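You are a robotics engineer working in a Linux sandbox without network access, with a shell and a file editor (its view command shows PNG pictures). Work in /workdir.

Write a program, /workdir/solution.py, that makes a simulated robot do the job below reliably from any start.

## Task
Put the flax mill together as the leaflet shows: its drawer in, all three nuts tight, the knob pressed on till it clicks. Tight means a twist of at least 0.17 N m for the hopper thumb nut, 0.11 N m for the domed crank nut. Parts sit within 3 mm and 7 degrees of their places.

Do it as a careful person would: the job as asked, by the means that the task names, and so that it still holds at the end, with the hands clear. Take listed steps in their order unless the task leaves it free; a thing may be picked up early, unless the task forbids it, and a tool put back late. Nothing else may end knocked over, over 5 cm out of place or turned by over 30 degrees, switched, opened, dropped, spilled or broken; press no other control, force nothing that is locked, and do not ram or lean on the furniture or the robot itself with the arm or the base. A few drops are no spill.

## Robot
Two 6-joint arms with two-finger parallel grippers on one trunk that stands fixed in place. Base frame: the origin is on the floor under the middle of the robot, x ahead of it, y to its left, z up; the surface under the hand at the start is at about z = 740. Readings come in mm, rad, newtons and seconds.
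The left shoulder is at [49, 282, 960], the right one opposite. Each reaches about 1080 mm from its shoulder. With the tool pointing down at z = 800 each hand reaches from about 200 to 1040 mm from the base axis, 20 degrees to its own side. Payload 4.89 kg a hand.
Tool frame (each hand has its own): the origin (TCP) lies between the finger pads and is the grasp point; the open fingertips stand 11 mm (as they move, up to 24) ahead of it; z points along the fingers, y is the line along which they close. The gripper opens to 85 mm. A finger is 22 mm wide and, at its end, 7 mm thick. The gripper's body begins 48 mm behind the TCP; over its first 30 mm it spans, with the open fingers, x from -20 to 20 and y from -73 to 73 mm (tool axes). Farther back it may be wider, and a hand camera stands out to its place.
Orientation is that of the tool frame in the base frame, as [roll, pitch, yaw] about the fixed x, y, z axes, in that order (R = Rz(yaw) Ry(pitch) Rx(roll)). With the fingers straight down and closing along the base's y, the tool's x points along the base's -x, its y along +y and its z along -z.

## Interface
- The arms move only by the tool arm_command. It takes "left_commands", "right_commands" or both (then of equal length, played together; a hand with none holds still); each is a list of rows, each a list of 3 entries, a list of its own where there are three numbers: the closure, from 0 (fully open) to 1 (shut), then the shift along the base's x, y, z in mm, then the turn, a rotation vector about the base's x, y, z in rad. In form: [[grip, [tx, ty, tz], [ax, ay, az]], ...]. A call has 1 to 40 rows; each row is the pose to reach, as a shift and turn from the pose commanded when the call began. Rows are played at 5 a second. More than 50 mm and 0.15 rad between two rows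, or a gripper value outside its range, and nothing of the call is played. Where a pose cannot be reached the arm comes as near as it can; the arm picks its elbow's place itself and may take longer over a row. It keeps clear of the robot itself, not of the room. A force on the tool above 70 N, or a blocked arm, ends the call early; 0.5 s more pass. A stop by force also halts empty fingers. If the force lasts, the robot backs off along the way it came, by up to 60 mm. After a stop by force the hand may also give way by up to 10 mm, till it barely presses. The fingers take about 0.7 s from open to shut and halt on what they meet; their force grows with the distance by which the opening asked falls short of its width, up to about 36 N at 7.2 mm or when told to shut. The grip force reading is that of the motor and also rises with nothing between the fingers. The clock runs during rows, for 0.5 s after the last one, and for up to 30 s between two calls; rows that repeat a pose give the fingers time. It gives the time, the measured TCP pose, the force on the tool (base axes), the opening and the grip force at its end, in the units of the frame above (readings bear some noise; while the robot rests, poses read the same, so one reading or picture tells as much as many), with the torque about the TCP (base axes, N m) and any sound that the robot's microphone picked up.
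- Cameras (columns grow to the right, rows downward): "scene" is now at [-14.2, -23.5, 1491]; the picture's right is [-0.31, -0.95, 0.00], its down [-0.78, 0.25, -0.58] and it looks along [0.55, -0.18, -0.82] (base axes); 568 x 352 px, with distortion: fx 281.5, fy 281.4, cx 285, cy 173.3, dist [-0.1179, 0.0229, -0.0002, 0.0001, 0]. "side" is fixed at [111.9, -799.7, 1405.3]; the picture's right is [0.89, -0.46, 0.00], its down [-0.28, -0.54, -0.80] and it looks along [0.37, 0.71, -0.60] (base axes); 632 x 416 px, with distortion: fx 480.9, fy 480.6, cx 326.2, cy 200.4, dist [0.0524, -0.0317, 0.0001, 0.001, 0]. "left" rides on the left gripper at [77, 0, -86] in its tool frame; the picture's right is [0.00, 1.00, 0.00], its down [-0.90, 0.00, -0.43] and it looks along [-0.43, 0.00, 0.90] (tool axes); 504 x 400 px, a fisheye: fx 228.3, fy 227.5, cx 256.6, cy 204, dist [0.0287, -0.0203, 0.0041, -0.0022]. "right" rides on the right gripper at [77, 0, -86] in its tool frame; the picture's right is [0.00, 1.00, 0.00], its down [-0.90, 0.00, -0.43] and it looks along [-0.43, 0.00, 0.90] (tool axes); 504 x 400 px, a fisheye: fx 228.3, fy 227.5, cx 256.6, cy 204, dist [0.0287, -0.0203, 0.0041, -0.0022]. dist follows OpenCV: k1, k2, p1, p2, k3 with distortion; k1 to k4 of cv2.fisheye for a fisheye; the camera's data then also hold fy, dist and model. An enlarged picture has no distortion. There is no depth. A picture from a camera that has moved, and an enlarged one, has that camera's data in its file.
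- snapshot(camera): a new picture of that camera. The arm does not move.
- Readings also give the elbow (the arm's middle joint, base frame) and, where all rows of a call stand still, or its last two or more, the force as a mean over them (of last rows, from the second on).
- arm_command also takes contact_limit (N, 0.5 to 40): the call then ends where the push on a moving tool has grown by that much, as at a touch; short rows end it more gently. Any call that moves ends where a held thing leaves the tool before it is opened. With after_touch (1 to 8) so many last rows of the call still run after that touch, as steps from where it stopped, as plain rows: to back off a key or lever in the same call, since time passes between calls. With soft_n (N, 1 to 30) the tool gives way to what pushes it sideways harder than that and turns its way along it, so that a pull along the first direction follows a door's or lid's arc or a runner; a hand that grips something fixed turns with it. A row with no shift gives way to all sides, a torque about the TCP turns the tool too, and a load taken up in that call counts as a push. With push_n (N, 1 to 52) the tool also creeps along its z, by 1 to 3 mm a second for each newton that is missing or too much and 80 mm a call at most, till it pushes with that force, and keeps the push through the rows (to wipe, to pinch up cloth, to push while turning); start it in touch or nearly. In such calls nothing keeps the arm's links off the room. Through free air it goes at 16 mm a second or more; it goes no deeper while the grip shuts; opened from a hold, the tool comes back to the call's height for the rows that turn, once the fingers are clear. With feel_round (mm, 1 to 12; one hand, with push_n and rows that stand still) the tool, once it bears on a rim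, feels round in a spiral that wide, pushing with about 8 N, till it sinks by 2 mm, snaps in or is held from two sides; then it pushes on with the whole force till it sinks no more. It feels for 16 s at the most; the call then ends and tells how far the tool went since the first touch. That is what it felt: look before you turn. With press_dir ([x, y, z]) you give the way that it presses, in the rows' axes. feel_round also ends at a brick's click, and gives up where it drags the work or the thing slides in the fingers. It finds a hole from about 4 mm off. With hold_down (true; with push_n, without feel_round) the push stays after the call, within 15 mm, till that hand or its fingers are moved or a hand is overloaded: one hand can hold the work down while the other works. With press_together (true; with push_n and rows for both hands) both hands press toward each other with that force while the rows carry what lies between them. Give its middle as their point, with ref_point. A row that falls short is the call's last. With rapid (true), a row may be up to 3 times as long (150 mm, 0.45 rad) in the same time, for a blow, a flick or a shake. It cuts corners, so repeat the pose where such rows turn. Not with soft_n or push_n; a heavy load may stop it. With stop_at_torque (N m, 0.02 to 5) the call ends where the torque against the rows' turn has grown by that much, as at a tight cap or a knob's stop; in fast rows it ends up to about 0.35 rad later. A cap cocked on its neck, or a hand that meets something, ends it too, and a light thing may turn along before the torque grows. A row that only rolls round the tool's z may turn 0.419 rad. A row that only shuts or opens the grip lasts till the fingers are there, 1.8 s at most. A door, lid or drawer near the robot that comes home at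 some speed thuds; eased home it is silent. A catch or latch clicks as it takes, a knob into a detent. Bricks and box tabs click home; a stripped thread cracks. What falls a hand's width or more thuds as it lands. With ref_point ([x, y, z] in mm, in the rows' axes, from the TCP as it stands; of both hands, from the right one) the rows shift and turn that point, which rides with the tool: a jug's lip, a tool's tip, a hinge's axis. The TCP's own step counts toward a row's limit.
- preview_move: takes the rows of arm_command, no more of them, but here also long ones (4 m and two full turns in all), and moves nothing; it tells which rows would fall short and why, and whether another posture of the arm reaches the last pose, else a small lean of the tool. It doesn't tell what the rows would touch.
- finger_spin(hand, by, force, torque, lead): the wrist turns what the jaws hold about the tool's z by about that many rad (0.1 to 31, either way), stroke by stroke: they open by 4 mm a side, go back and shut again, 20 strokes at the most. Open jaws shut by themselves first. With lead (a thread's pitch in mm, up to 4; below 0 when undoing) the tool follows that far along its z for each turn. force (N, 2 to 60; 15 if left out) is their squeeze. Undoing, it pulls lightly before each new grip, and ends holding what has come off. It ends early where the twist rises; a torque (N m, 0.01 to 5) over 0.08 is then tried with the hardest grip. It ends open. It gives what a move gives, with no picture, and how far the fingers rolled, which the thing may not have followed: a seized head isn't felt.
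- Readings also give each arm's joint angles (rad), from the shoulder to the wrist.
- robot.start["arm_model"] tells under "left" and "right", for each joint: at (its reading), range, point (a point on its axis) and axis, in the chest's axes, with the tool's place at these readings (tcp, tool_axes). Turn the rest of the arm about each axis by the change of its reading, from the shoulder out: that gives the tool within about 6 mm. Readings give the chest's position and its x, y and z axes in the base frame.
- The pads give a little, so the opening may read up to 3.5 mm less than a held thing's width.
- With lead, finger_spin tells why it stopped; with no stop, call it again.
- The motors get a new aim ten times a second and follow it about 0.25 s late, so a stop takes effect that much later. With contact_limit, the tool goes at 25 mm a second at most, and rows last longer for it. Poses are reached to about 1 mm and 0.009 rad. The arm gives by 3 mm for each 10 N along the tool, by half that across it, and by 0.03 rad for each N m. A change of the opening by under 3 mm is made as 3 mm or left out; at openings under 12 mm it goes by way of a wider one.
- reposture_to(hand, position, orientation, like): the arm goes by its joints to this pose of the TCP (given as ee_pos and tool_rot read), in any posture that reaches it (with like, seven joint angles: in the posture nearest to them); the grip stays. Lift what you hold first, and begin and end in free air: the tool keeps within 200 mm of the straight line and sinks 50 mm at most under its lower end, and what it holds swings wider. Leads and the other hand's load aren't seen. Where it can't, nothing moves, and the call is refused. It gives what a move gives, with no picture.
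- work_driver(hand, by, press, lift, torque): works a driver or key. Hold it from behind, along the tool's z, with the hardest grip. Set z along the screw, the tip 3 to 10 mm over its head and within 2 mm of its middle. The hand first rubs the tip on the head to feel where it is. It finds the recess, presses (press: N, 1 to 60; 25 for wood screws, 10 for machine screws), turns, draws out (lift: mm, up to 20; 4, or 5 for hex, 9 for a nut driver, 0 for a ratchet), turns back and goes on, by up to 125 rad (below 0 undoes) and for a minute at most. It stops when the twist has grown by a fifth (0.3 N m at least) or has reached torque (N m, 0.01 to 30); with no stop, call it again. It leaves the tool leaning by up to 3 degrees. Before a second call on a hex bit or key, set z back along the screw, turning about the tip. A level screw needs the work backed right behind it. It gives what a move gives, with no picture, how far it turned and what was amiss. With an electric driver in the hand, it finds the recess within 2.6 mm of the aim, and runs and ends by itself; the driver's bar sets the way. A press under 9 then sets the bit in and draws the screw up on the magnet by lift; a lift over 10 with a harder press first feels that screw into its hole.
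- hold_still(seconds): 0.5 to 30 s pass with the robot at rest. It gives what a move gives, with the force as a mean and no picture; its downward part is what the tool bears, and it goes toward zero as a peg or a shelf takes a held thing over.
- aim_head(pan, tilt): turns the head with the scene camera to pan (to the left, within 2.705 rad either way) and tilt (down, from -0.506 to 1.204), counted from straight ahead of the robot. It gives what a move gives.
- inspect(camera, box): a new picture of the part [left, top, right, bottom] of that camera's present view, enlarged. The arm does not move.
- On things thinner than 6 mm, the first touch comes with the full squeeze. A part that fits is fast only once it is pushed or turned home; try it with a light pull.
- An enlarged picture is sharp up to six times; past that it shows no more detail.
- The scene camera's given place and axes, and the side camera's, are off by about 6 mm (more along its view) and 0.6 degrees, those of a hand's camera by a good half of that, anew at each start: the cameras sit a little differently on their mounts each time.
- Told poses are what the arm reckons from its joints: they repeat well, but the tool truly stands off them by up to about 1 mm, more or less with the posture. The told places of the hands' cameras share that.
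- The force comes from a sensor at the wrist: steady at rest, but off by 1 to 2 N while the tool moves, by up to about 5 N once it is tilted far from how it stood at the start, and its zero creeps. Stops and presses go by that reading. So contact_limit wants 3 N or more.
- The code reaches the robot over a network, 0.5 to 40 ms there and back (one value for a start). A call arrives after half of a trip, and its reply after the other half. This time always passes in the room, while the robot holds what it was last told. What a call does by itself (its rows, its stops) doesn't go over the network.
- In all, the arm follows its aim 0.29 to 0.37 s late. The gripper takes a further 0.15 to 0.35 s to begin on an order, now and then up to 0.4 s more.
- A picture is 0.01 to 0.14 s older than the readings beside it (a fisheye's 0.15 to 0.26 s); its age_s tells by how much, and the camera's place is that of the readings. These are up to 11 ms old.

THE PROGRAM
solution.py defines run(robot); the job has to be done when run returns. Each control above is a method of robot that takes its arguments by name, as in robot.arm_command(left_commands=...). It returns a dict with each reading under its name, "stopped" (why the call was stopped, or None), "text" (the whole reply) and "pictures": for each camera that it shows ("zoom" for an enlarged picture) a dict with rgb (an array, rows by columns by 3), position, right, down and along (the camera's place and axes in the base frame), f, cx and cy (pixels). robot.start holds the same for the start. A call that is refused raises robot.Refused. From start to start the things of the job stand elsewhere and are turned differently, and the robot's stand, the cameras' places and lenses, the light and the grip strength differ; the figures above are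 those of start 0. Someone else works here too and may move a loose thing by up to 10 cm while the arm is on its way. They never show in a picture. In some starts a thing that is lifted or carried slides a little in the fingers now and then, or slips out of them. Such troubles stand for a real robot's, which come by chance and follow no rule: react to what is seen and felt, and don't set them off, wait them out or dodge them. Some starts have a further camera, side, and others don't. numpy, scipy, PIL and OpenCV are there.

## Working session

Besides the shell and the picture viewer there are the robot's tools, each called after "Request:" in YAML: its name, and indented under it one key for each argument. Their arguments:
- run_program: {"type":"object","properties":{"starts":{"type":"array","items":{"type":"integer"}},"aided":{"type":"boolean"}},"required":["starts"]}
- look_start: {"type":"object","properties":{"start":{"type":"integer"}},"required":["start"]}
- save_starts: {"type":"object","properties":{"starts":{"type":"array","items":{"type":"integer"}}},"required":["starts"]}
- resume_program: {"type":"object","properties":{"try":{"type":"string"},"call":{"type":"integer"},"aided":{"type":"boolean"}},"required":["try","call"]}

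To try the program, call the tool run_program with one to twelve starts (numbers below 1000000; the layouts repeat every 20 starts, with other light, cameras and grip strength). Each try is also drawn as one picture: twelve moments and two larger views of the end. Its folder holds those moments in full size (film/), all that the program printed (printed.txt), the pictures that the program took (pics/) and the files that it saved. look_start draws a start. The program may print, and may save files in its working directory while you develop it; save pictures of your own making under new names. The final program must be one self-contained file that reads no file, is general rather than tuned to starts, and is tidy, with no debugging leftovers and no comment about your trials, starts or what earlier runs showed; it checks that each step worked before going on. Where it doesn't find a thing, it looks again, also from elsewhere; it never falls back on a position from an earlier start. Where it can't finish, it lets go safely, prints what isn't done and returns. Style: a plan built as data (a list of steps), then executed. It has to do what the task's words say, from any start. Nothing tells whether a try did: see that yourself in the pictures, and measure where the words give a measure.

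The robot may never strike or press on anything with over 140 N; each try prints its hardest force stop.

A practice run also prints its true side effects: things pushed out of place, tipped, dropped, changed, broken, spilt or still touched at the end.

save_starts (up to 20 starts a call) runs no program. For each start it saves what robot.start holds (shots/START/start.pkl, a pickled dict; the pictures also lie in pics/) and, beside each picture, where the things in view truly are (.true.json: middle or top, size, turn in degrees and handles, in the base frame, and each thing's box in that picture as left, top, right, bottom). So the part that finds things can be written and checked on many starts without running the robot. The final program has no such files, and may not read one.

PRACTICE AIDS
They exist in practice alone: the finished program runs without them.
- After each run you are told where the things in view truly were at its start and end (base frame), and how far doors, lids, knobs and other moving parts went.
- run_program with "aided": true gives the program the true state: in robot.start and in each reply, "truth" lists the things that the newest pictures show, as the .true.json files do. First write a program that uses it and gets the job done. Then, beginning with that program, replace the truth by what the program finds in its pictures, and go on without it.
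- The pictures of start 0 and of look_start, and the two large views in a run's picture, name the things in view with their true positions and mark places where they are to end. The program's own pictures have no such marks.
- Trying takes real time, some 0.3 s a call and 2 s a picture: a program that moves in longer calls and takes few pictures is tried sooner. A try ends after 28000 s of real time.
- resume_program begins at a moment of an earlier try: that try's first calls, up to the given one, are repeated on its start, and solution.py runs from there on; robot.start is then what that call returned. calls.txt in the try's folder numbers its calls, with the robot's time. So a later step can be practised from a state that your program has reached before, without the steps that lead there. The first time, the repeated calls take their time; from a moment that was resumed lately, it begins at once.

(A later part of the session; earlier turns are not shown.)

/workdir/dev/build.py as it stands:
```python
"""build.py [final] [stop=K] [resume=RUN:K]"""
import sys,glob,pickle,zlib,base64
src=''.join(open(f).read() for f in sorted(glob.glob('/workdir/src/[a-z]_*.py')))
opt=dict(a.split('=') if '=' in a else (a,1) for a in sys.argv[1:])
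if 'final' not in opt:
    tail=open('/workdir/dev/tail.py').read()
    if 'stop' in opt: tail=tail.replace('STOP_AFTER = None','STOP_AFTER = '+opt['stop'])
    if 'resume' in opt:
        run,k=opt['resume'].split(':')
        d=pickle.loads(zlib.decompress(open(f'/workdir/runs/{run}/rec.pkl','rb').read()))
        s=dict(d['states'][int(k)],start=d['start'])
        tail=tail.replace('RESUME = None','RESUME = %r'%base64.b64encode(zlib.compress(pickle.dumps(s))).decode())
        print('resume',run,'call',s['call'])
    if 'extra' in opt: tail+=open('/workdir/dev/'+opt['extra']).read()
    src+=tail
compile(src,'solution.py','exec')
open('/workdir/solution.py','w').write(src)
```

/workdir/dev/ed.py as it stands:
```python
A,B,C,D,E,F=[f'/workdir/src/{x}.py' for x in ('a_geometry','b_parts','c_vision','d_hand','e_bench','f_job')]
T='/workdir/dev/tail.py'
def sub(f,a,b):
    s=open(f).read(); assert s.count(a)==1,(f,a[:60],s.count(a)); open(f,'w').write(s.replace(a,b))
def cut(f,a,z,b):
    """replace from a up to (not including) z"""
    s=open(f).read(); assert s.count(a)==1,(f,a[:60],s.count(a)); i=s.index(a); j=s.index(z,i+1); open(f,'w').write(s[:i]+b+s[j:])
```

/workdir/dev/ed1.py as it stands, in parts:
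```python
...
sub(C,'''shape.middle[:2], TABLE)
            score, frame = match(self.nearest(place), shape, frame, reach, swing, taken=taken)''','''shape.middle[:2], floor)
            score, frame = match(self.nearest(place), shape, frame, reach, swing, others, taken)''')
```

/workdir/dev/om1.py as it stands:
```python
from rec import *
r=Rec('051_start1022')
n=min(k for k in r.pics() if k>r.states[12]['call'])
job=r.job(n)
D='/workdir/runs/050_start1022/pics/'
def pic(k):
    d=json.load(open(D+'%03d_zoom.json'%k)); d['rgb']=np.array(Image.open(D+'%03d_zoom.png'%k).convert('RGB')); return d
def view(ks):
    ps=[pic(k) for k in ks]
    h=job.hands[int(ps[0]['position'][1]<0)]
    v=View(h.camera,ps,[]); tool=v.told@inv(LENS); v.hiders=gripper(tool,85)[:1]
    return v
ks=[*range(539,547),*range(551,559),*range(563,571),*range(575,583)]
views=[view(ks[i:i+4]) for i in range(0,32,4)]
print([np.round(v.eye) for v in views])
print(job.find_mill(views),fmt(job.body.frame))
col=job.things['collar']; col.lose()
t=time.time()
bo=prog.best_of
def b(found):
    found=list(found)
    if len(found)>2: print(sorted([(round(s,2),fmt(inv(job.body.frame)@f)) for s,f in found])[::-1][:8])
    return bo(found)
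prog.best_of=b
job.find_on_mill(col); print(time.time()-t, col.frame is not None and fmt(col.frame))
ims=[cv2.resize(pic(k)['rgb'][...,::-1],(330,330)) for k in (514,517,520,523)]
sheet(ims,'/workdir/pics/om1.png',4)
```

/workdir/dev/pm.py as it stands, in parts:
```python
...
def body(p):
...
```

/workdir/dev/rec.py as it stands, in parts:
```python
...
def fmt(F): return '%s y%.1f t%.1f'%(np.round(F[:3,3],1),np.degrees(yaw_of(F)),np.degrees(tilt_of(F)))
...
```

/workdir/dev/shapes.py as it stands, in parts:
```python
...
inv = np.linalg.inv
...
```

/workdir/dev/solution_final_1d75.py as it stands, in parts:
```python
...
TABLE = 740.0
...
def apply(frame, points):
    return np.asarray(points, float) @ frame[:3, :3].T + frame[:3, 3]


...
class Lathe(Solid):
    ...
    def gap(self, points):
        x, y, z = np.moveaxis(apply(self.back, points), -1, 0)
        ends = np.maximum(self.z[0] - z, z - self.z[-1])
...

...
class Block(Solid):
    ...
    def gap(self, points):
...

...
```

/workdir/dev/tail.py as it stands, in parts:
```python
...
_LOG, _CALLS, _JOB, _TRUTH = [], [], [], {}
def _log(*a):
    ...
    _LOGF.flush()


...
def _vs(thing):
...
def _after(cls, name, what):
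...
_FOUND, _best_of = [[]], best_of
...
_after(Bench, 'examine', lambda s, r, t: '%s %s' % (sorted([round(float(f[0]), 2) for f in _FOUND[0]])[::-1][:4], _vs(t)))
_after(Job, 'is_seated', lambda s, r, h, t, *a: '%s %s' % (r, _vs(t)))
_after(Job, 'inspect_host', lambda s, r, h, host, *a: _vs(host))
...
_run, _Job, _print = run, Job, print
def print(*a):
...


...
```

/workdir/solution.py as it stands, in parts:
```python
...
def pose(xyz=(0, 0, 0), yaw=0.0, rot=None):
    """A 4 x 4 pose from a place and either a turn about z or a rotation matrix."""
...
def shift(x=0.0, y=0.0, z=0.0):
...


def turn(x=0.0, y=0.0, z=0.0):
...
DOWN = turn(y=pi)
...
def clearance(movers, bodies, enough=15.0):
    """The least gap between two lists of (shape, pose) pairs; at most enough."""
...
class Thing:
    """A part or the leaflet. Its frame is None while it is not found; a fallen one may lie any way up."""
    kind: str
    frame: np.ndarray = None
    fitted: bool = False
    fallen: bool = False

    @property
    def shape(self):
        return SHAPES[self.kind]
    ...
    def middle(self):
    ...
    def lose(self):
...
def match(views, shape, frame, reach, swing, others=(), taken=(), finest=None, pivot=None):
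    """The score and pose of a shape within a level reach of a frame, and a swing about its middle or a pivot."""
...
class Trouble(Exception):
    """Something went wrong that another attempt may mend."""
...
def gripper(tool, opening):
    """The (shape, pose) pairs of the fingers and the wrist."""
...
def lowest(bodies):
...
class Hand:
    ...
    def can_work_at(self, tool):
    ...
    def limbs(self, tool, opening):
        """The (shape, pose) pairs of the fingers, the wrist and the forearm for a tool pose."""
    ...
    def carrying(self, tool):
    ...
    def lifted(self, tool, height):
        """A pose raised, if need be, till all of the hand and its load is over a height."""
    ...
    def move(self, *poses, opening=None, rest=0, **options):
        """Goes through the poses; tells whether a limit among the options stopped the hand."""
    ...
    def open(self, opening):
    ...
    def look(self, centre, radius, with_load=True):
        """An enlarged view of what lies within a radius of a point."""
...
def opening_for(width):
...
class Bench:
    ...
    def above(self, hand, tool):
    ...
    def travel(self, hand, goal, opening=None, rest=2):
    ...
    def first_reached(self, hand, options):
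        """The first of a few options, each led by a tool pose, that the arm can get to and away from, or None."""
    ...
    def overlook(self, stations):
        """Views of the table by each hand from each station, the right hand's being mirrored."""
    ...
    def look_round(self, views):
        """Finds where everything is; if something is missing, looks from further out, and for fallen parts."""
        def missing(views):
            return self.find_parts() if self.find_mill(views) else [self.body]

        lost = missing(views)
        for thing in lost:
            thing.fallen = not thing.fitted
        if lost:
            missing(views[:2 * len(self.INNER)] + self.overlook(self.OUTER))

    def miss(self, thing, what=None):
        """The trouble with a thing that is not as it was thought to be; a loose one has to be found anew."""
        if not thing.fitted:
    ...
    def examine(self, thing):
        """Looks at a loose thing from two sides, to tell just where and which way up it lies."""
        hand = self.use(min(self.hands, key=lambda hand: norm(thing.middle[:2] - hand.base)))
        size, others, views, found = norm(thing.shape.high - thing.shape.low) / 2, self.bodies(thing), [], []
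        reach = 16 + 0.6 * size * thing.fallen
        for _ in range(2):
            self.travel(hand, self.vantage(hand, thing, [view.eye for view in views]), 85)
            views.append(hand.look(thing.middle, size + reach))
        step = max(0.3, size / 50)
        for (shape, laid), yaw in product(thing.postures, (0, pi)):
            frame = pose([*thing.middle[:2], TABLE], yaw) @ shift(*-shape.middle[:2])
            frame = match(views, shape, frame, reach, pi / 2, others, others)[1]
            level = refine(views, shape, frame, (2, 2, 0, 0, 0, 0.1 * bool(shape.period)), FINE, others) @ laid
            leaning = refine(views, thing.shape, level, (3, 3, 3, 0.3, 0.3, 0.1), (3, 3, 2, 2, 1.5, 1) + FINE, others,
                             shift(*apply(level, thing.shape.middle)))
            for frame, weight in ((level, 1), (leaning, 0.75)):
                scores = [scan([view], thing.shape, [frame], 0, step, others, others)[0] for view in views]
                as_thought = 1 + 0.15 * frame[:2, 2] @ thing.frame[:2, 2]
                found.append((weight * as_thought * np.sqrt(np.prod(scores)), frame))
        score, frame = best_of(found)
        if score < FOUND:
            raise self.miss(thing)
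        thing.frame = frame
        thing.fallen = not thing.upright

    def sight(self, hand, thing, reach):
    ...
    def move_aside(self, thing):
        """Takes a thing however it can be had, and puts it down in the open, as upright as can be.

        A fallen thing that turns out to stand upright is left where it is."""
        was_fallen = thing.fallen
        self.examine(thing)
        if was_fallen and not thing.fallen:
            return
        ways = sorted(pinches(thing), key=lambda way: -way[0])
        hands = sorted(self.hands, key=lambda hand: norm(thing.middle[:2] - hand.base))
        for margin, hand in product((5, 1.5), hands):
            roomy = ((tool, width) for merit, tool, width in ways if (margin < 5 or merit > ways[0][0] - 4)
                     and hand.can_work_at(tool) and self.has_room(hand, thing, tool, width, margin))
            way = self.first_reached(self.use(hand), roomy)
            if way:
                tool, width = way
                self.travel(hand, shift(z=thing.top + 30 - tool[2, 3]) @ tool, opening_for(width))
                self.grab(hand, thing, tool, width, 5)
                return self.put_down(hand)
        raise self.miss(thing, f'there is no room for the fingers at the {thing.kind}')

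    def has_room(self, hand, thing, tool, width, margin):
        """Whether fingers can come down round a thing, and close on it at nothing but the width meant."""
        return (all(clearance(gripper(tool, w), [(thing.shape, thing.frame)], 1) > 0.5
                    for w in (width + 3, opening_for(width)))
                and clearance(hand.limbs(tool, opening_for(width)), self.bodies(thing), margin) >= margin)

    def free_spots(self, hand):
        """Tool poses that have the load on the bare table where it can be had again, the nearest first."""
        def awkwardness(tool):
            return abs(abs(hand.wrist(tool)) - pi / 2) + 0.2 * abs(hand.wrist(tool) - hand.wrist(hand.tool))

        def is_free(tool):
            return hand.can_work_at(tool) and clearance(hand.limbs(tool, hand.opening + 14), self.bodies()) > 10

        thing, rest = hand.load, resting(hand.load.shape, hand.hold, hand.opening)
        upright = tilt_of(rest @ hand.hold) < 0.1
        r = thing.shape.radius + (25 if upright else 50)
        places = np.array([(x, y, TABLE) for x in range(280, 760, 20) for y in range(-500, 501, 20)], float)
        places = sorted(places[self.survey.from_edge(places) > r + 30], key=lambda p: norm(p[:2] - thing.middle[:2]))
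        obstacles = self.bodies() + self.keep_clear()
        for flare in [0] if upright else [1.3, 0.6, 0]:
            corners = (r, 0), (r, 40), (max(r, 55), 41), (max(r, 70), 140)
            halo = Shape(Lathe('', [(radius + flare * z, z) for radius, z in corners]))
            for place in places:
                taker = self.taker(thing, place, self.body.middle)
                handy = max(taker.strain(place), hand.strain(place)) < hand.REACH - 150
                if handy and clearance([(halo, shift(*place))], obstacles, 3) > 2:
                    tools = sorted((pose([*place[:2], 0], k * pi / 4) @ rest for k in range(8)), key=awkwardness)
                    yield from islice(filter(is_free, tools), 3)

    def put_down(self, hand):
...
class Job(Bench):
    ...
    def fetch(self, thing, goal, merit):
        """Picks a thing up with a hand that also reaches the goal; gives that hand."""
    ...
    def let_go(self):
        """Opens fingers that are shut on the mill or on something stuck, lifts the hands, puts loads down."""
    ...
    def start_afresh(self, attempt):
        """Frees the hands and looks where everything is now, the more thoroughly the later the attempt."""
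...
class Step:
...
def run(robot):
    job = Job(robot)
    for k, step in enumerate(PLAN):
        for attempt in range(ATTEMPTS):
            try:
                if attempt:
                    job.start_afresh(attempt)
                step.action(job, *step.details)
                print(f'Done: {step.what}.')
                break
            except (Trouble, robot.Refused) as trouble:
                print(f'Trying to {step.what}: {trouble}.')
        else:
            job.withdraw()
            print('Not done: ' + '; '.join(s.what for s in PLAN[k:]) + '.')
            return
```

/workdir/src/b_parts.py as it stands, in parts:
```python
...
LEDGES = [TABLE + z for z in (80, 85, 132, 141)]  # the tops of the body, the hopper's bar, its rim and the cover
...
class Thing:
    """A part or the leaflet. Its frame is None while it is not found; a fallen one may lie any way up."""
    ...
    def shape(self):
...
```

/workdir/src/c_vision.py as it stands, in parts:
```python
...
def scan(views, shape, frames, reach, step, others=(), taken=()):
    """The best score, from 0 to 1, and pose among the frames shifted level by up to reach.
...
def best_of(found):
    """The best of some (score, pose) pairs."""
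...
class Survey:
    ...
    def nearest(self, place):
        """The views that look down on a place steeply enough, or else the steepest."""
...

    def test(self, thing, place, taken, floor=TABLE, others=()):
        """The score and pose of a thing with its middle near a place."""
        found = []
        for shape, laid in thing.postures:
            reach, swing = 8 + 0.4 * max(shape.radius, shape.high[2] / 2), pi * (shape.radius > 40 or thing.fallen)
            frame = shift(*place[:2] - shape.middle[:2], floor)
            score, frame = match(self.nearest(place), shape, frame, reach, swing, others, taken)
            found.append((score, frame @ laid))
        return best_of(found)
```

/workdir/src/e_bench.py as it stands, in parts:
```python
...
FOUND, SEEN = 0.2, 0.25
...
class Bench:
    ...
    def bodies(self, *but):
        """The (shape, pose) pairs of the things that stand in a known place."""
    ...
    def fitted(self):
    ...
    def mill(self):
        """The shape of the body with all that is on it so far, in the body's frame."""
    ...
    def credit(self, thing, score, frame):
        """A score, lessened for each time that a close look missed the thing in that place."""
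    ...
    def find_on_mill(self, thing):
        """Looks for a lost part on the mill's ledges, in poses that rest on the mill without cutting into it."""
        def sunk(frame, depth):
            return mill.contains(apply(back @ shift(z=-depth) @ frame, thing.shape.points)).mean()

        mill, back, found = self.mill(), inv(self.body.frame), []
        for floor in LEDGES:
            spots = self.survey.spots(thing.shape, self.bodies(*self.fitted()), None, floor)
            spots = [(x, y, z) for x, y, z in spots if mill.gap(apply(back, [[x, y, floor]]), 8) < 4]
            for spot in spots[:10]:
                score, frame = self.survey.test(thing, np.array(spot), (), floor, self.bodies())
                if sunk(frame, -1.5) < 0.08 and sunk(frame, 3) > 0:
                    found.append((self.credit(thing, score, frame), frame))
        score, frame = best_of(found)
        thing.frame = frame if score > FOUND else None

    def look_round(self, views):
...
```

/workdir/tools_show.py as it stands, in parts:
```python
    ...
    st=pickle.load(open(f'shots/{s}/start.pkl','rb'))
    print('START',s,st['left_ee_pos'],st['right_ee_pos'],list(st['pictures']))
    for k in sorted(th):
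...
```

```bash
cd /workdir/dev; cat > ed3.py <<'E'
from ed import *
sub(C,'''    def test(self, thing, place, taken, floor=TABLE, others=()):''','''    def test(self, thing, place, taken, floor=TABLE):''')
sub(C,'''reach, swing, others, taken)
            found.append((score, frame @ laid))''','''reach, swing, taken=taken)
            found.append((score, frame @ laid))''')
cut(E,'''        mill, back, found = self.mill(), inv(self.body.frame), []
''','''        score, frame = best_of(found)
        thing.frame = frame if score > FOUND else None
''','''        mill, back, found = self.mill(), inv(self.body.frame), []
        for floor in LEDGES:
            spots = self.survey.spots(thing.shape, self.bodies(*self.fitted()), None, floor)
            spots = [spot for spot in spots if mill.gap(apply(back, [[*spot[:2], floor]]), 8) < 4]
            for spot in spots[:2 if thing.shape.radius > 40 else 8]:
                frame = self.survey.test(thing, spot, (), floor)[1]
                if sunk(frame, -1.5) < 0.08 and sunk(frame, 3) > 0:
                    score = scan(self.survey.nearest(spot), thing.shape, [frame], 0, 0.8, self.bodies())[0]
                    found.append((self.credit(thing, score, frame), frame))
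''')
E
python3 ed3.py; cat >> om1.py <<'E'
for k in ('thumb nut','bush','cover','knob','domed nut','crank'):
    th=Thing(k,fallen=True); t=time.time(); job.find_on_mill(th); print(k,round(time.time()-t),th.frame is not None and fmt(inv(job.body.frame)@th.frame))
E
timeout 280 python3 -u om1.py | cut -c1-260
```

```text
[array([ 444.,  236., 1275.]), array([ 446., -238., 1273.]), array([ 584.,  146., 1275.]), array([ 586., -149., 1272.]), array([ 644.,  426., 1275.]), array([ 646., -430., 1273.]), array([ 344.,  426., 1275.]), array([ 346., -429., 1273.])]
True [540.6 -42.  740. ] y-101.3 t0.0
[(0.31, '[-42.3  -9.6  85. ] y101.3 t0.0'), (0.3, '[-42.3  -9.2  85. ] y101.3 t0.0'), (0.14, '[-43.2  15.   93.2] y-90.8 t90.0'), (0.13, '[-52.7  -1.7  98.2] y-31.3 t90.0'), (0.12, '[-30.7  -7.   98.2] y-173.1 t90.0'), (0.1, '[ -7.3 -39.1 154.2] y83.0 t90.0'),
13.246072769165039 [539.5   1.5 825. ] y-0.0 t0.0
[(0.38, '[65.4  0.1 80. ] y101.3 t0.0'), (0.29, '[72.7  0.6 84.7] y-176.7 t45.3'), (0.23, '[65.5 -0.7 94.3] y101.3 t180.0'), (0.21, '[76.5 -0.3 91.3] y177.1 t90.0')]
[(0.11, '[-12.4   2.6  84.7] y-86.2 t45.3'), (0.1, '[-18.   -0.4  91.3] y142.7 t90.0'), (0.1, '[-12.1  -7.3  94.3] y101.3 t180.0'), (0.1, '[-11.5  -6.3  80. ] y101.3 t0.0')]
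[(0.26, '[-68.8  -1.4  80. ] y101.3 t0.0'), (0.24, '[-76.6  -4.4  84.7] y16.0 t45.3'), (0.19, '[-77.6   0.1  91.3] y-8.0 t90.0'), (0.19, '[-69.6  -1.6  94.3] y101.3 t180.0')]
[(0.11, '[23.5 11.8 84.7] y-91.6 t45.3'), (0.11, '[22.4  1.7 80. ] y101.3 t0.0'), (0.1, '[24.   2.1 94.3] y101.3 t180.0'), (0.1, '[14.3  8.4 91.3] y-23.6 t90.0')]
[(0.11, '[-31.4   9.9  84.7] y-29.0 t45.3'), (0.11, '[-21.3   3.6  91.3] y125.4 t90.0'), (0.1, '[-28.4   7.   94.3] y101.3 t180.0'), (0.1, '[-25.7  11.   80. ] y101.3 t0.0')]
[(0.25, '[-67.5  -1.7  80. ] y101.3 t0.0'), (0.24, '[-69.4  -3.8  84.7] y42.6 t45.3'), (0.19, '[-64.1   2.4  94.3] y101.3 t180.0'), (0.18, '[-74.5   2.8  91.3] y-1.4 t90.0')]
[(0.09, '[-23.5 -53.2  91.3] y-95.5 t90.0'), (0.07, '[-23.3 -64.8  80. ] y101.3 t0.0'), (0.06, '[-20.5 -62.6  94.3] y101.3 t180.0'), (0.06, '[-14.3 -65.   84.7] y-179.7 t45.3')]
[(0.05, '[-37.  -48.8  91.3] y-93.2 t90.0'), (0.03, '[-62.8 -38.2  80. ] y101.3 t0.0'), (0.03, '[-38.6 -60.7  84.7] y82.8 t45.3'), (0.02, '[-65.4 -37.1  94.3] y101.3 t180.0')]
[(0.5, '[66.5  0.8 85. ] y101.3 t0.0'), (0.34, '[69.9  6.4 89.7] y-121.4 t45.3'), (0.28, '[65.7  0.7 99.3] y101.3 t180.0'), (0.23, '[74.9  7.2 96.3] y-143.2 t90.0')]
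[(0.11, '[-17.   -2.3  96.3] y142.2 t90.0'), (0.11, '[-13.8   2.8  89.7] y-69.3 t45.3'), (0.11, '[-10.9  -6.5  99.3] y101.3 t180.0'), (0.11, '[-10.1  -6.3  85. ] y101.3 t0.0')]
[(0.35, '[-65.5  -0.3  85. ] y101.3 t0.0'), (0.3, '[-72.4   5.3  89.7] y-41.2 t45.3'), (0.22, '[-75.1  -0.6  96.3] y5.4 t90.0'), (0.22, '[-65.6   0.5  99.3] y101.3 t180.0')]
[(0.11, '[20.   1.8 85. ] y101.3 t0.0'), (0.11, '[17.6 10.6 89.7] y-51.2 t45.3'), (0.11, '[11.9  8.3 96.3] y-22.2 t90.0'), (0.1, '[21.6  2.1 99.3] y101.3 t180.0')]
[(0.12, '[-21.3   3.2  96.3] y125.1 t90.0'), (0.1, '[-31.9   9.5  89.7] y-20.9 t45.3'), (0.1, '[-25.8   7.1  99.3] y101.3 t180.0'), (0.09, '[-25.2   3.9  85. ] y101.3 t0.0')]
[(0.08, '[20.4 15.7 96.3] y89.2 t90.0'), (0.06, '[ 1.3 16.1 89.7] y166.8 t45.3'), (0.04, '[-6.2 14.7 99.3] y101.3 t180.0'), (0.04, '[-4.2 17.7 85. ] y101.3 t0.0')]
[(0.13, '[-1.1 -7.2 89.7] y171.4 t45.3'), (0.12, '[-8.7 -9.  85. ] y101.3 t0.0'), (0.11, '[-9.4 -5.8 99.3] y101.3 t180.0'), (0.11, '[-3.9  4.6 96.3] y-123.0 t90.0')]
[(0.3, '[  0.5   1.2 132. ] y101.3 t0.0'), (0.28, '[ -8.    2.1 136.7] y-11.8 t45.3'), (0.27, '[ -1.1   1.6 146.3] y101.3 t180.0'), (0.23, '[ -8.5  -0.2 143.3] y1.9 t90.0')]
[(0.12, '[ -7.8   9.6 143.3] y-83.0 t90.0'), (0.12, '[ -0.7   1.2 136.7] y-172.4 t45.3'), (0.1, '[ -7.5   1.8 146.3] y101.3 t180.0'), (0.09, '[ -7.5   1.8 132. ] y101.3 t0.0')]
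[(0.12, '[-35.6  -7.  132. ] y101.3 t0.0'), (0.11, '[-45.1  -7.  136.7] y0.6 t45.3'), (0.11, '[-43.1  -4.3 143.3] y-17.8 t90.0'), (0.09, '[-38.   -6.1 146.3] y101.3 t180.0')]
[(0.22, '[  3.    1.2 141. ] y101.3 t0.0'), (0.22, '[  2.3   1.1 155.3] y101.3 t180.0'), (0.21, '[ -3.    2.8 145.7] y-20.3 t45.3'), (0.18, '[ -1.1   5.  152.3] y-36.8 t90.0')]
[(0.22, '[  3.5   1.4 141. ] y101.3 t0.0'), (0.22, '[  2.1   1.1 155.3] y101.3 t180.0'), (0.2, '[ -3.    3.5 145.7] y-26.4 t45.3'), (0.18, '[ -5.7   2.5 152.3] y-6.6 t90.0')]
[(0.11, '[-43.6   7.7 141. ] y101.3 t0.0'), (0.09, '[-36.3  -2.7 152.3] y-33.4 t90.0'), (0.09, '[-31.4  -6.  155.3] y101.3 t180.0'), (0.09, '[-29.  -10.3 145.7] y134.9 t45.3')]
thumb nut 25 False
[(0.37, '[66.1  1.2 80. ] y101.3 t0.0'), (0.24, '[ 65.8  -1.4 101.3] y101.3 t180.0'), (0.22, '[58.3 -6.4 91.2] y40.2 t90.0'), (0.19, '[51.7  2.8 87.1] y-8.7 t69.3')]
[(0.11, '[-12.   -7.7 101.3] y101.3 t180.0'), (0.1, '[-9.9 -5.6 80. ] y101.3 t0.0'), (0.1, '[ -7.7 -18.8  87.1] y117.2 t69.3'), (0.08, '[ 0.3 -7.5 91.2] y-176.2 t90.0')]
[(0.3, '[-65.7   0.   80. ] y101.3 t0.0'), (0.2, '[-68.6  -2.3 101.3] y101.3 t180.0'), (0.17, '[-87.4   2.5  87.1] y-7.5 t69.3'), (0.17, '[-53.7   2.4  91.2] y-168.8 t90.0')]
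[(0.1, '[38.5  3.6 87.1] y-173.4 t69.3'), (0.1, '[22.  -0.5 80. ] y101.3 t0.0'), (0.1, '[ 21.    0.1 101.3] y101.3 t180.0'), (0.09, '[12.6  2.7 91.2] y-2.4 t90.0')]
[(0.12, '[-35.   15.5  91.2] y-45.7 t90.0'), (0.1, '[-40.5  13.9  87.1] y-28.3 t69.3'), (0.09, '[-25.7   6.7 101.3] y101.3 t180.0'), (0.09, '[-25.4   5.   80. ] y101.3 t0.0')]
[(0.05, '[-62.8 -48.8  91.2] y81.4 t90.0'), (0.04, '[-60.3 -28.6  87.1] y-89.9 t69.3'), (0.03, '[-60.4 -38.2 101.3] y101.3 t180.0'), (0.02, '[-61.4 -37.6  80. ] y101.3 t0.0')]
[(0.1, '[ 57.1 -29.5  91.2] y71.8 t90.0'), (0.08, '[ 63.2 -27.1  87.1] y91.2 t69.3'), (0.04, '[ 59.7 -20.5  80. ] y101.3 t0.0'), (0.03, '[ 59.7 -20.5 101.3] y101.3 t180.0')]
[(0.08, '[ 3.8 18.9 87.1] y-148.7 t69.3'), (0.07, '[23.3 37.1 91.2] y-98.2 t90.0'), (0.04, '[-3.  15.6 80. ] y101.3 t0.0'), (0.04, '[ 16.6  22.2 101.3] y101.3 t180.0')]
[(0.3, '[67.5  0.4 85. ] y101.3 t0.0'), (0.29, '[ 66.    0.1 106.3] y101.3 t180.0'), (0.21, '[59.9 -7.9 96.2] y55.9 t90.0'), (0.2, '[54.7  2.1 92.1] y-7.6 t69.3')]
[(0.14, '[-8.7 -4.8 85. ] y101.3 t0.0'), (0.14, '[-10.9  -6.1 106.3] y101.3 t180.0'), (0.13, '[ -8.7 -16.3  92.1] y106.5 t69.3'), (0.11, '[ 1.4 -8.7 96.2] y172.7 t90.0')]
[(0.27, '[-67.4   0.9  85. ] y101.3 t0.0'), (0.24, '[-64.8   0.6 106.3] y101.3 t180.0'), (0.2, '[-71.8   9.9  96.2] y-55.3 t90.0'), (0.18, '[-75.6   3.5  92.1] y-16.8 t69.3')]
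[(0.1, '[32.7 -0.4 96.2] y168.0 t90.0'), (0.1, '[19.1  1.9 85. ] y101.3 t0.0'), (0.1, '[ 18.8   3.6 106.3] y101.3 t180.0'), (0.09, '[10.1 17.3 92.1] y-137.4 t69.3')]
[(0.1, '[-36.4  17.1  96.2] y-43.8 t90.0'), (0.1, '[-31.9  15.   92.1] y-47.9 t69.3'), (0.1, '[-24.    6.6 106.3] y101.3 t180.0'), (0.1, '[-22.    5.3  85. ] y101.3 t0.0')]
[(0.1, '[-8.3 19.2 92.1] y-34.5 t69.3'), (0.07, '[18.3 36.9 96.2] y-89.7 t90.0'), (0.05, '[-0.8 14.8 85. ] y101.3 t0.0'), (0.05, '[ -9.4  14.8 106.3] y101.3 t180.0')]
[(0.25, '[  0.9   0.2 153.3] y101.3 t180.0'), (0.23, '[  2.3   0.4 132. ] y101.3 t0.0'), (0.22, '[-11.8  -0.  139.1] y2.7 t69.3'), (0.21, '[  6.6  10.1 143.2] y-130.9 t90.0')]
[(0.25, '[  0.7   0.2 153.3] y101.3 t180.0'), (0.23, '[  2.7   1.3 132. ] y101.3 t0.0'), (0.22, '[-15.    3.5 139.1] y-11.9 t69.3'), (0.21, '[  9.6   7.9 143.2] y-144.1 t90.0')]
[(0.16, '[-18.5   2.9 139.1] y-8.4 t69.3'), (0.14, '[-18.7   2.3 143.2] y-5.3 t90.0'), (0.07, '[-30.5  -3.9 153.3] y101.3 t180.0'), (0.06, '[-11.4   2.2 132. ] y101.3 t0.0')]
[(0.13, '[-51.9   1.6 139.1] y-23.9 t69.3'), (0.1, '[-30.4  -7.6 132. ] y101.3 t0.0'), (0.1, '[-23.1  -2.3 143.2] y6.6 t90.0'), (0.09, '[-34.8  -7.7 153.3] y101.3 t180.0')]
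[(0.21, '[  2.4   1.5 162.3] y101.3 t180.0'), (0.19, '[-11.1   4.7 148.1] y-18.0 t69.3'), (0.19, '[ 12.6  -2.1 152.2] y163.8 t90.0'), (0.17, '[  6.3   3.7 141. ] y101.3 t0.0')]
[(0.21, '[  2.5   1.6 162.3] y101.3 t180.0'), (0.2, '[ -8.2  12.3 148.1] y-41.6 t69.3'), (0.19, '[ 12.8  -2.  152.2] y164.0 t90.0'), (0.15, '[  2.8   3.8 141. ] y101.3 t0.0')]
bush 35 False
[(0.27, '[ 26.6 -27.7 109.3] y-93.8 t90.0'), (0.25, '[ 46.9  26.9 109.3] y-99.6 t90.0'), (0.25, '[ 21.7  43.5 109.3] y-96.7 t90.0'), (0.24, '[ 47.5 -43.8 109.3] y-88.6 t90.0'), (0.23, '[ -4.4   2.2 141. ] y101.3 t0.0'), (0.23, '[  4.6  -1.6 141. ] y101.3 t0.0'
cover 41 [ 26.6 -27.7 109.3] y-93.8 t90.0
[(0.08, '[-41.  -53.4  94.1] y-95.6 t90.0'), (0.08, '[-24.1 -64.9  89.8] y81.9 t76.2'), (0.05, '[-46.  -56.9 112.9] y101.3 t180.0'), (0.05, '[-18.  -60.9  80. ] y101.3 t0.0'), (0.05, '[ -8.8 -58.  110. ] y-163.6 t135.8')]
[(0.1, '[ 22.9 -49.8  89.8] y-100.9 t76.2'), (0.09, '[ 30.3 -48.9  94.1] y-89.7 t90.0'), (0.06, '[ 34.9 -60.4  80. ] y101.3 t0.0'), (0.06, '[  0.6 -42.8 110. ] y-4.7 t135.8'), (0.05, '[ 12.7 -48.3 112.9] y101.3 t180.0')]
[(0.1, '[-11.2 -49.1  94.1] y-92.1 t90.0'), (0.1, '[ -2.2 -60.2  89.8] y81.9 t76.2'), (0.07, '[-11.2 -60.7  80. ] y101.3 t0.0'), (0.07, '[  1.3 -58.  110. ] y-163.7 t135.8'), (0.06, '[ -8.9 -56.2 112.9] y101.3 t180.0')]
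knob 10 False
[(0.31, '[65.2  0.6 80. ] y101.3 t0.0'), (0.29, '[65.2  0.6 98.3] y101.3 t180.0'), (0.26, '[67.9 -0.5 98.6] y154.8 t149.0'), (0.22, '[74.   7.  91.9] y-144.6 t90.0')]
[(0.14, '[-11.6  -7.   98.3] y101.3 t180.0'), (0.14, '[-11.6  -7.   80. ] y101.3 t0.0'), (0.12, '[ -2.5 -17.8  91.9] y136.0 t90.0'), (0.11, '[-10.2  -7.1  98.6] y173.6 t149.0')]
[(0.25, '[-66.8   0.4  98.6] y45.7 t149.0'), (0.23, '[-66.7   0.1  98.3] y101.3 t180.0'), (0.22, '[-76.5  -1.9  91.9] y6.4 t90.0'), (0.22, '[-68.2  -1.   80. ] y101.3 t0.0')]
[(0.14, '[13.4 -1.1 91.9] y14.1 t90.0'), (0.13, '[25.9  4.3 80. ] y101.3 t0.0'), (0.11, '[25.1  0.1 98.6] y113.4 t149.0'), (0.11, '[24.3  4.  98.3] y101.3 t180.0')]
[(0.16, '[-20.5   0.3  91.9] y124.9 t90.0'), (0.13, '[-27.4   7.5  80. ] y101.3 t0.0'), (0.12, '[-24.6   6.4  98.3] y101.3 t180.0'), (0.11, '[-23.5   6.3  98.6] y162.6 t149.0')]
[(0.09, '[ -9.5 -56.4  91.9] y95.8 t90.0'), (0.06, '[-20.7 -63.9  98.6] y101.3 t149.0'), (0.06, '[-20.6 -64.5  98.3] y101.3 t180.0'), (0.05, '[-24.1 -42.9  80. ] y101.3 t0.0')]
[(0.12, '[ 63.4 -10.   91.9] y-109.6 t90.0'), (0.04, '[ 66.5 -22.   98.6] y170.3 t149.0'), (0.04, '[ 64.2 -21.8  98.3] y101.3 t180.0'), (0.04, '[ 63.1 -24.4  80. ] y101.3 t0.0')]
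[(0.05, '[-38.1 -57.5  91.9] y101.3 t90.0'), (0.03, '[-65.5 -36.4  98.6] y-14.9 t149.0'), (0.03, '[-60.6 -38.1  80. ] y101.3 t0.0'), (0.02, '[-60.8 -37.3  98.3] y101.3 t180.0')]
[(0.4, '[66.4  0.6 85. ] y101.3 t0.0'), (0.31, '[ 66.4   0.6 103.3] y101.3 t180.0'), (0.28, '[57.2  2.3 96.9] y-6.0 t90.0'), (0.27, '[ 69.5  -1.1 103.6] y142.5 t149.0')]
[(0.19, '[-10.4  -6.2  85. ] y101.3 t0.0'), (0.17, '[-10.4  -6.2 103.3] y101.3 t180.0'), (0.14, '[ -8.9  -6.4 103.6] y172.8 t149.0'), (0.14, '[ -2.  -18.   96.9] y135.6 t90.0')]
[(0.31, '[-65.1   0.9  85. ] y101.3 t0.0'), (0.29, '[-58.5   4.7  96.9] y-153.3 t90.0'), (0.26, '[-65.1   0.9 103.3] y101.3 t180.0'), (0.25, '[-70.6  -0.5 103.6] y15.9 t149.0')]
[(0.15, '[23.4  4.4 85. ] y101.3 t0.0'), (0.14, '[11.6  6.8 96.9] y-19.4 t90.0'), (0.12, '[ 22.6   0.1 103.6] y113.3 t149.0'), (0.11, '[ 21.8   4.  103.3] y101.3 t180.0')]
[(0.15, '[-19.6  -0.3  96.9] y130.4 t90.0'), (0.14, '[-26.3   6.5  85. ] y101.3 t0.0'), (0.12, '[-21.9   5.7 103.3] y101.3 t180.0'), (0.12, '[-21.5   5.8 103.6] y167.9 t149.0')]
[(0.08, '[18.3 12.7 96.9] y83.5 t90.0'), (0.06, '[-0.4 17.  85. ] y101.3 t0.0'), (0.05, '[ -3.9  14.3 103.6] y163.0 t149.0'), (0.04, '[ -8.5  18.8 103.3] y101.3 t180.0')]
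[(0.38, '[ -1.1   1.1 132. ] y101.3 t0.0'), (0.29, '[  0.4   0.7 150.3] y101.3 t180.0'), (0.27, '[ -6.4  -0.5 143.9] y14.3 t90.0'), (0.27, '[  4.3   0.7 150.6] y170.6 t149.0')]
[(0.38, '[ -1.1   1.2 132. ] y101.3 t0.0'), (0.29, '[  0.4   0.7 150.3] y101.3 t180.0'), (0.28, '[  4.3   0.8 150.6] y170.9 t149.0'), (0.27, '[ -6.3  -1.  143.9] y13.9 t90.0')]
[(0.11, '[ -6.    7.8 143.9] y132.5 t90.0'), (0.11, '[ -4.9   1.8 150.6] y-155.8 t149.0'), (0.09, '[-33.8  -5.6 150.3] y101.3 t180.0'), (0.09, '[ -8.2   1.8 132. ] y101.3 t0.0')]
[(0.11, '[-34.7  -7.4 132. ] y101.3 t0.0'), (0.11, '[-33.2  -7.8 150.3] y101.3 t180.0'), (0.1, '[ -6.5  -3.6 143.9] y-127.2 t90.0'), (0.09, '[-29.8 -10.9 150.6] y143.5 t149.0')]
[(0.32, '[  1.9   2.  141. ] y101.3 t0.0'), (0.21, '[  6.7  12.1 152.9] y-113.6 t90.0'), (0.19, '[  6.6   0.8 159.6] y148.2 t149.0'), (0.19, '[  2.8   1.4 159.3] y101.3 t180.0')]
[(0.33, '[  1.6   2.  141. ] y101.3 t0.0'), (0.21, '[  6.3  12.1 152.9] y-113.0 t90.0'), (0.19, '[  6.4   0.8 159.6] y148.4 t149.0'), (0.18, '[  4.    1.  159.3] y101.3 t180.0')]
[(0.14, '[-42.6   6.5 141. ] y101.3 t0.0'), (0.13, '[-44.8   8.6 159.6] y-41.1 t149.0'), (0.13, '[-43.    8.6 159.3] y101.3 t180.0'), (0.13, '[-34.7   9.6 152.9] y-177.7 t90.0')]
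[(0.09, '[ -9.5 -56.4  91.9] y95.8 t90.0'), (0.08, '[ 63.4 -10.   91.9] y-109.6 t90.0'), (0.05, '[-38.1 -57.5  91.9] y101.3 t90.0')]
domed nut 20 False
[(0.09, '[22.7 -6.1 94.1] y-91.3 t111.7'), (0.08, '[36.8 -4.8 87.5] y-11.3 t40.1'), (0.08, '[33.5 -8.7 94.1] y176.5 t111.7'), (0.08, '[22.  -1.4 91.8] y124.5 t90.0'), (0.08, '[21.   4.4 91.8] y-55.5 t90.0'), (0.07, '[62.7  2.  80. ] y140.6 t0.0'), (0.07, '[29.
[(0.1, '[-43.8  22.3  91.8] y124.5 t90.0'), (0.09, '[-51.8   4.8  91.8] y-55.5 t90.0'), (0.08, '[29.3  2.7 91. ] y6.0 t168.5'), (0.08, '[28.2  1.7 87.5] y-175.9 t40.1'), (0.08, '[-39.   -6.6  80. ] y7.0 t0.0'), (0.07, '[-42.3  -2.4  87.5] y14.9 t40.1'), (0.07,
[(0.09, '[66.1  1.  96. ] y-13.4 t168.5'), (0.09, '[24.6 -5.1 99.1] y-91.3 t111.7'), (0.09, '[23.  -5.6 96.8] y124.5 t90.0'), (0.08, '[64.6 -2.  92.5] y144.2 t40.1'), (0.08, '[64.2  1.2 85. ] y139.1 t0.0'), (0.08, '[35.  -5.6 92.5] y-9.7 t40.1'), (0.08, '[22.5
[(0.09, '[29.4  2.3 92.5] y-176.5 t40.1'), (0.09, '[22.3  9.  99.1] y-1.2 t111.7'), (0.09, '[-49.1   4.5  96.8] y-55.5 t90.0'), (0.09, '[-44.6  21.7  96.8] y124.5 t90.0'), (0.09, '[-40.7  -6.7  85. ] y7.0 t0.0'), (0.08, '[-40.   -6.9  96. ] y-173.3 t168.5'), (
crank 58 False
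```

View /workdir/pics/om1.png

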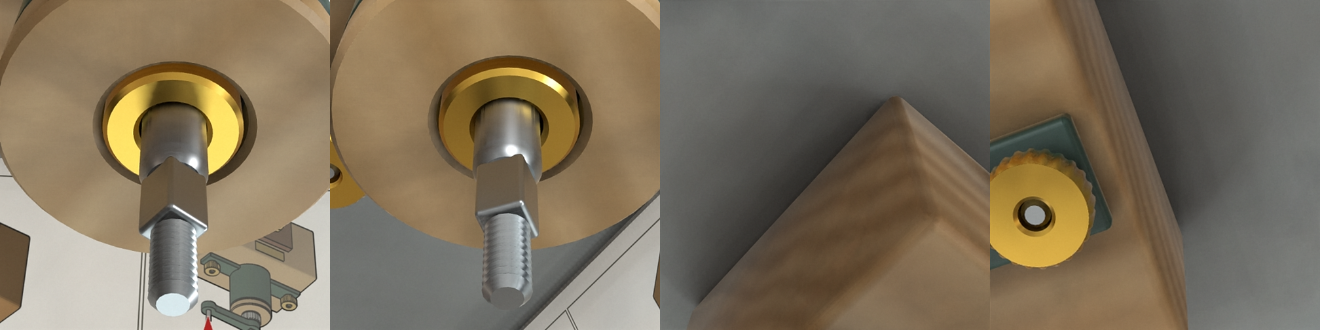

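```bash
cd /workdir/dev; cat > ed4.py <<'E'
from ed import *
sub(E,'''        """Finds where everything is; if something is missing, looks from further out, and for fallen parts."""''',
'''        """Finds where everything is; what is missing it seeks from further out, any way up, and on the mill."""''')
sub(E,'''        if lost:
            missing(views[:2 * len(self.INNER)] + self.overlook(self.OUTER))
''','''        if lost:
            for thing in missing(views[:2 * len(self.INNER)] + self.overlook(self.OUTER)):
                if not thing.fitted:
                    self.find_on_mill(thing)
''')
sub(E,'''        reach = 16 + 0.6 * size * thing.fallen
''','''        on_table = thing.floor == TABLE
        reach, taken = 16 * on_table + 0.6 * size * thing.fallen, others * on_table
''')
sub(E,'''pose([*thing.middle[:2], TABLE], yaw) @ shift(*-shape.middle[:2])
            frame = match(views, shape, frame, reach, pi / 2, others, others)[1]''','''pose([*thing.middle[:2], thing.floor], yaw) @ shift(*-shape.middle[:2])
            frame = match(views, shape, frame, reach, pi / 2, others, taken)[1]''')
sub(E,'''0, step, others, others)[0] for view in views]''','''0, step, others, taken)[0] for view in views]''')
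sub(E,'''        thing.fallen = not thing.upright
''','''        thing.fallen = not (thing.upright and on_table)
''')
sub(E,'''        A fallen thing that turns out to stand upright is left where it is."""''','''        A fallen thing that turns out to stand upright on the table is left where it is."""''')
cut(E,'''        return (all(clearance(gripper(tool, w), [(thing.shape, thing.frame)], 1) > 0.5
''','''
    def free_spots''','''        return all(clearance(gripper(tool, w), [(thing.shape, thing.frame)], 1) > 0.5
                   and clearance(hand.limbs(tool, w), self.bodies(thing), margin) >= margin
                   for w in (opening_for(width), width + 3))
''')
sub(B,'''a fallen one may lie any way up."""''','''a fallen one may lie anyhow."""''')
sub(T,'''_after(Job, 'is_seated',''','''_after(Bench, 'find_on_mill', lambda s, r, t: '%s %s' % (sorted([round(float(f[0]), 2) for f in _FOUND[0]])[::-1][:4], _vs(t)))
_after(Job, 'is_seated',''')
E
python3 ed4.py; cat > x_mill.py <<'E'

import random


def _where(job, hand, thing, near):
    hand.look(near, 150)
    ts = _TRUTH.get(thing.kind)
    if not ts:
        return None
    return [(np.round(apply(inv(job.body.frame), t['centre'])).tolist(), t['tilt']) for t in ts[1]]


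def drop(job, name, state):
    thing = job.things[name]
    rnd = random.Random(int(job.body.frame[0, 3] * 100) + len(name) * 7 + ord(name[0]))
    if not state:
        hand = job.fetch(thing, job.body.middle, lambda hand, hold: 0)
        best = None
        for _ in range(60):
            x, y = rnd.uniform(-62, 62), rnd.uniform(-36, 36)
            pitch = rnd.choice((0, 0, 0.5, -0.5))
            place = apply(job.body.frame, [x, y, 80])
            goal = pose(place, rnd.uniform(-pi, pi)) @ DOWN @ turn(y=pitch)
            goal = shift(*(place - apply(goal @ hand.hold, thing.shape.middle))[:2]) @ goal
            goal = hand.lifted(goal, TABLE + 86)
            while clearance(hand.bodies(goal) + gripper(goal, hand.opening + 14), job.bodies()) < 5:
                goal = shift(z=4) @ goal
            z = lowest(hand.carrying(goal)) - TABLE
            if hand.can_work_at(goal) and (z < 112 or (np.hypot(x, y) < 22 and z < 156)) and job.first_reached(hand, [(goal,)]):
                best = goal
                break
        if best is None:
            job.put_down(hand)
            return _print('SKIP', name)
        job.travel(hand, best)
        state.append(1)
        hand.open(hand.opening + 14)
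        thing.lose()
        hand.move(job.above(hand, hand.aim), rest=3)
        _print('DROP', name, _where(job, hand, thing, job.body.middle))
        raise Trouble('DROPPED ' + name)
    hand = job.fetch(thing, job.body.middle, lambda hand, hold: 0)
    _print('RECOVERED', name)
    job.put_down(hand)


_P = {s.what: s for s in PLAN}
_A = [PLAN[k] for k in (0, 3, 4, 5)] + [Step('drop ' + n, drop, (n, [])) for n in ('thumb nut', 'bush', 'cover', 'knob')]
_B = [PLAN[k] for k in (0, 3, 4, 5, 10, 11)] + [Step('drop ' + n, drop, (n, [])) for n in ('collar', 'domed nut', 'knob', 'crank')]
_runx = run


def run(robot):
    global PLAN
    PLAN = _A if int(robot.start['left_ee_pos'][0] * 10) % 2 else _B
    _runx(robot)


def _run(robot):
    job = Job(robot)
    for k, step in enumerate(PLAN):
        for attempt in range(4):
            try:
                if attempt:
                    job.start_afresh(attempt)
                step.action(job, *step.details)
                break
            except (Trouble, robot.Refused) as trouble:
                _log('PRINT', trouble) if 'DROPPED' in str(trouble) else print(f'{step.what}: {trouble}.')
        else:
            _print('FAILED', step.what)
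            job.let_go()
            del job.things[step.details[0]]
E
python3 build.py extra=x_mill.py; python3 -m pyflakes ../solution.py 2>/dev/null | head
```

```text
(no output)
```

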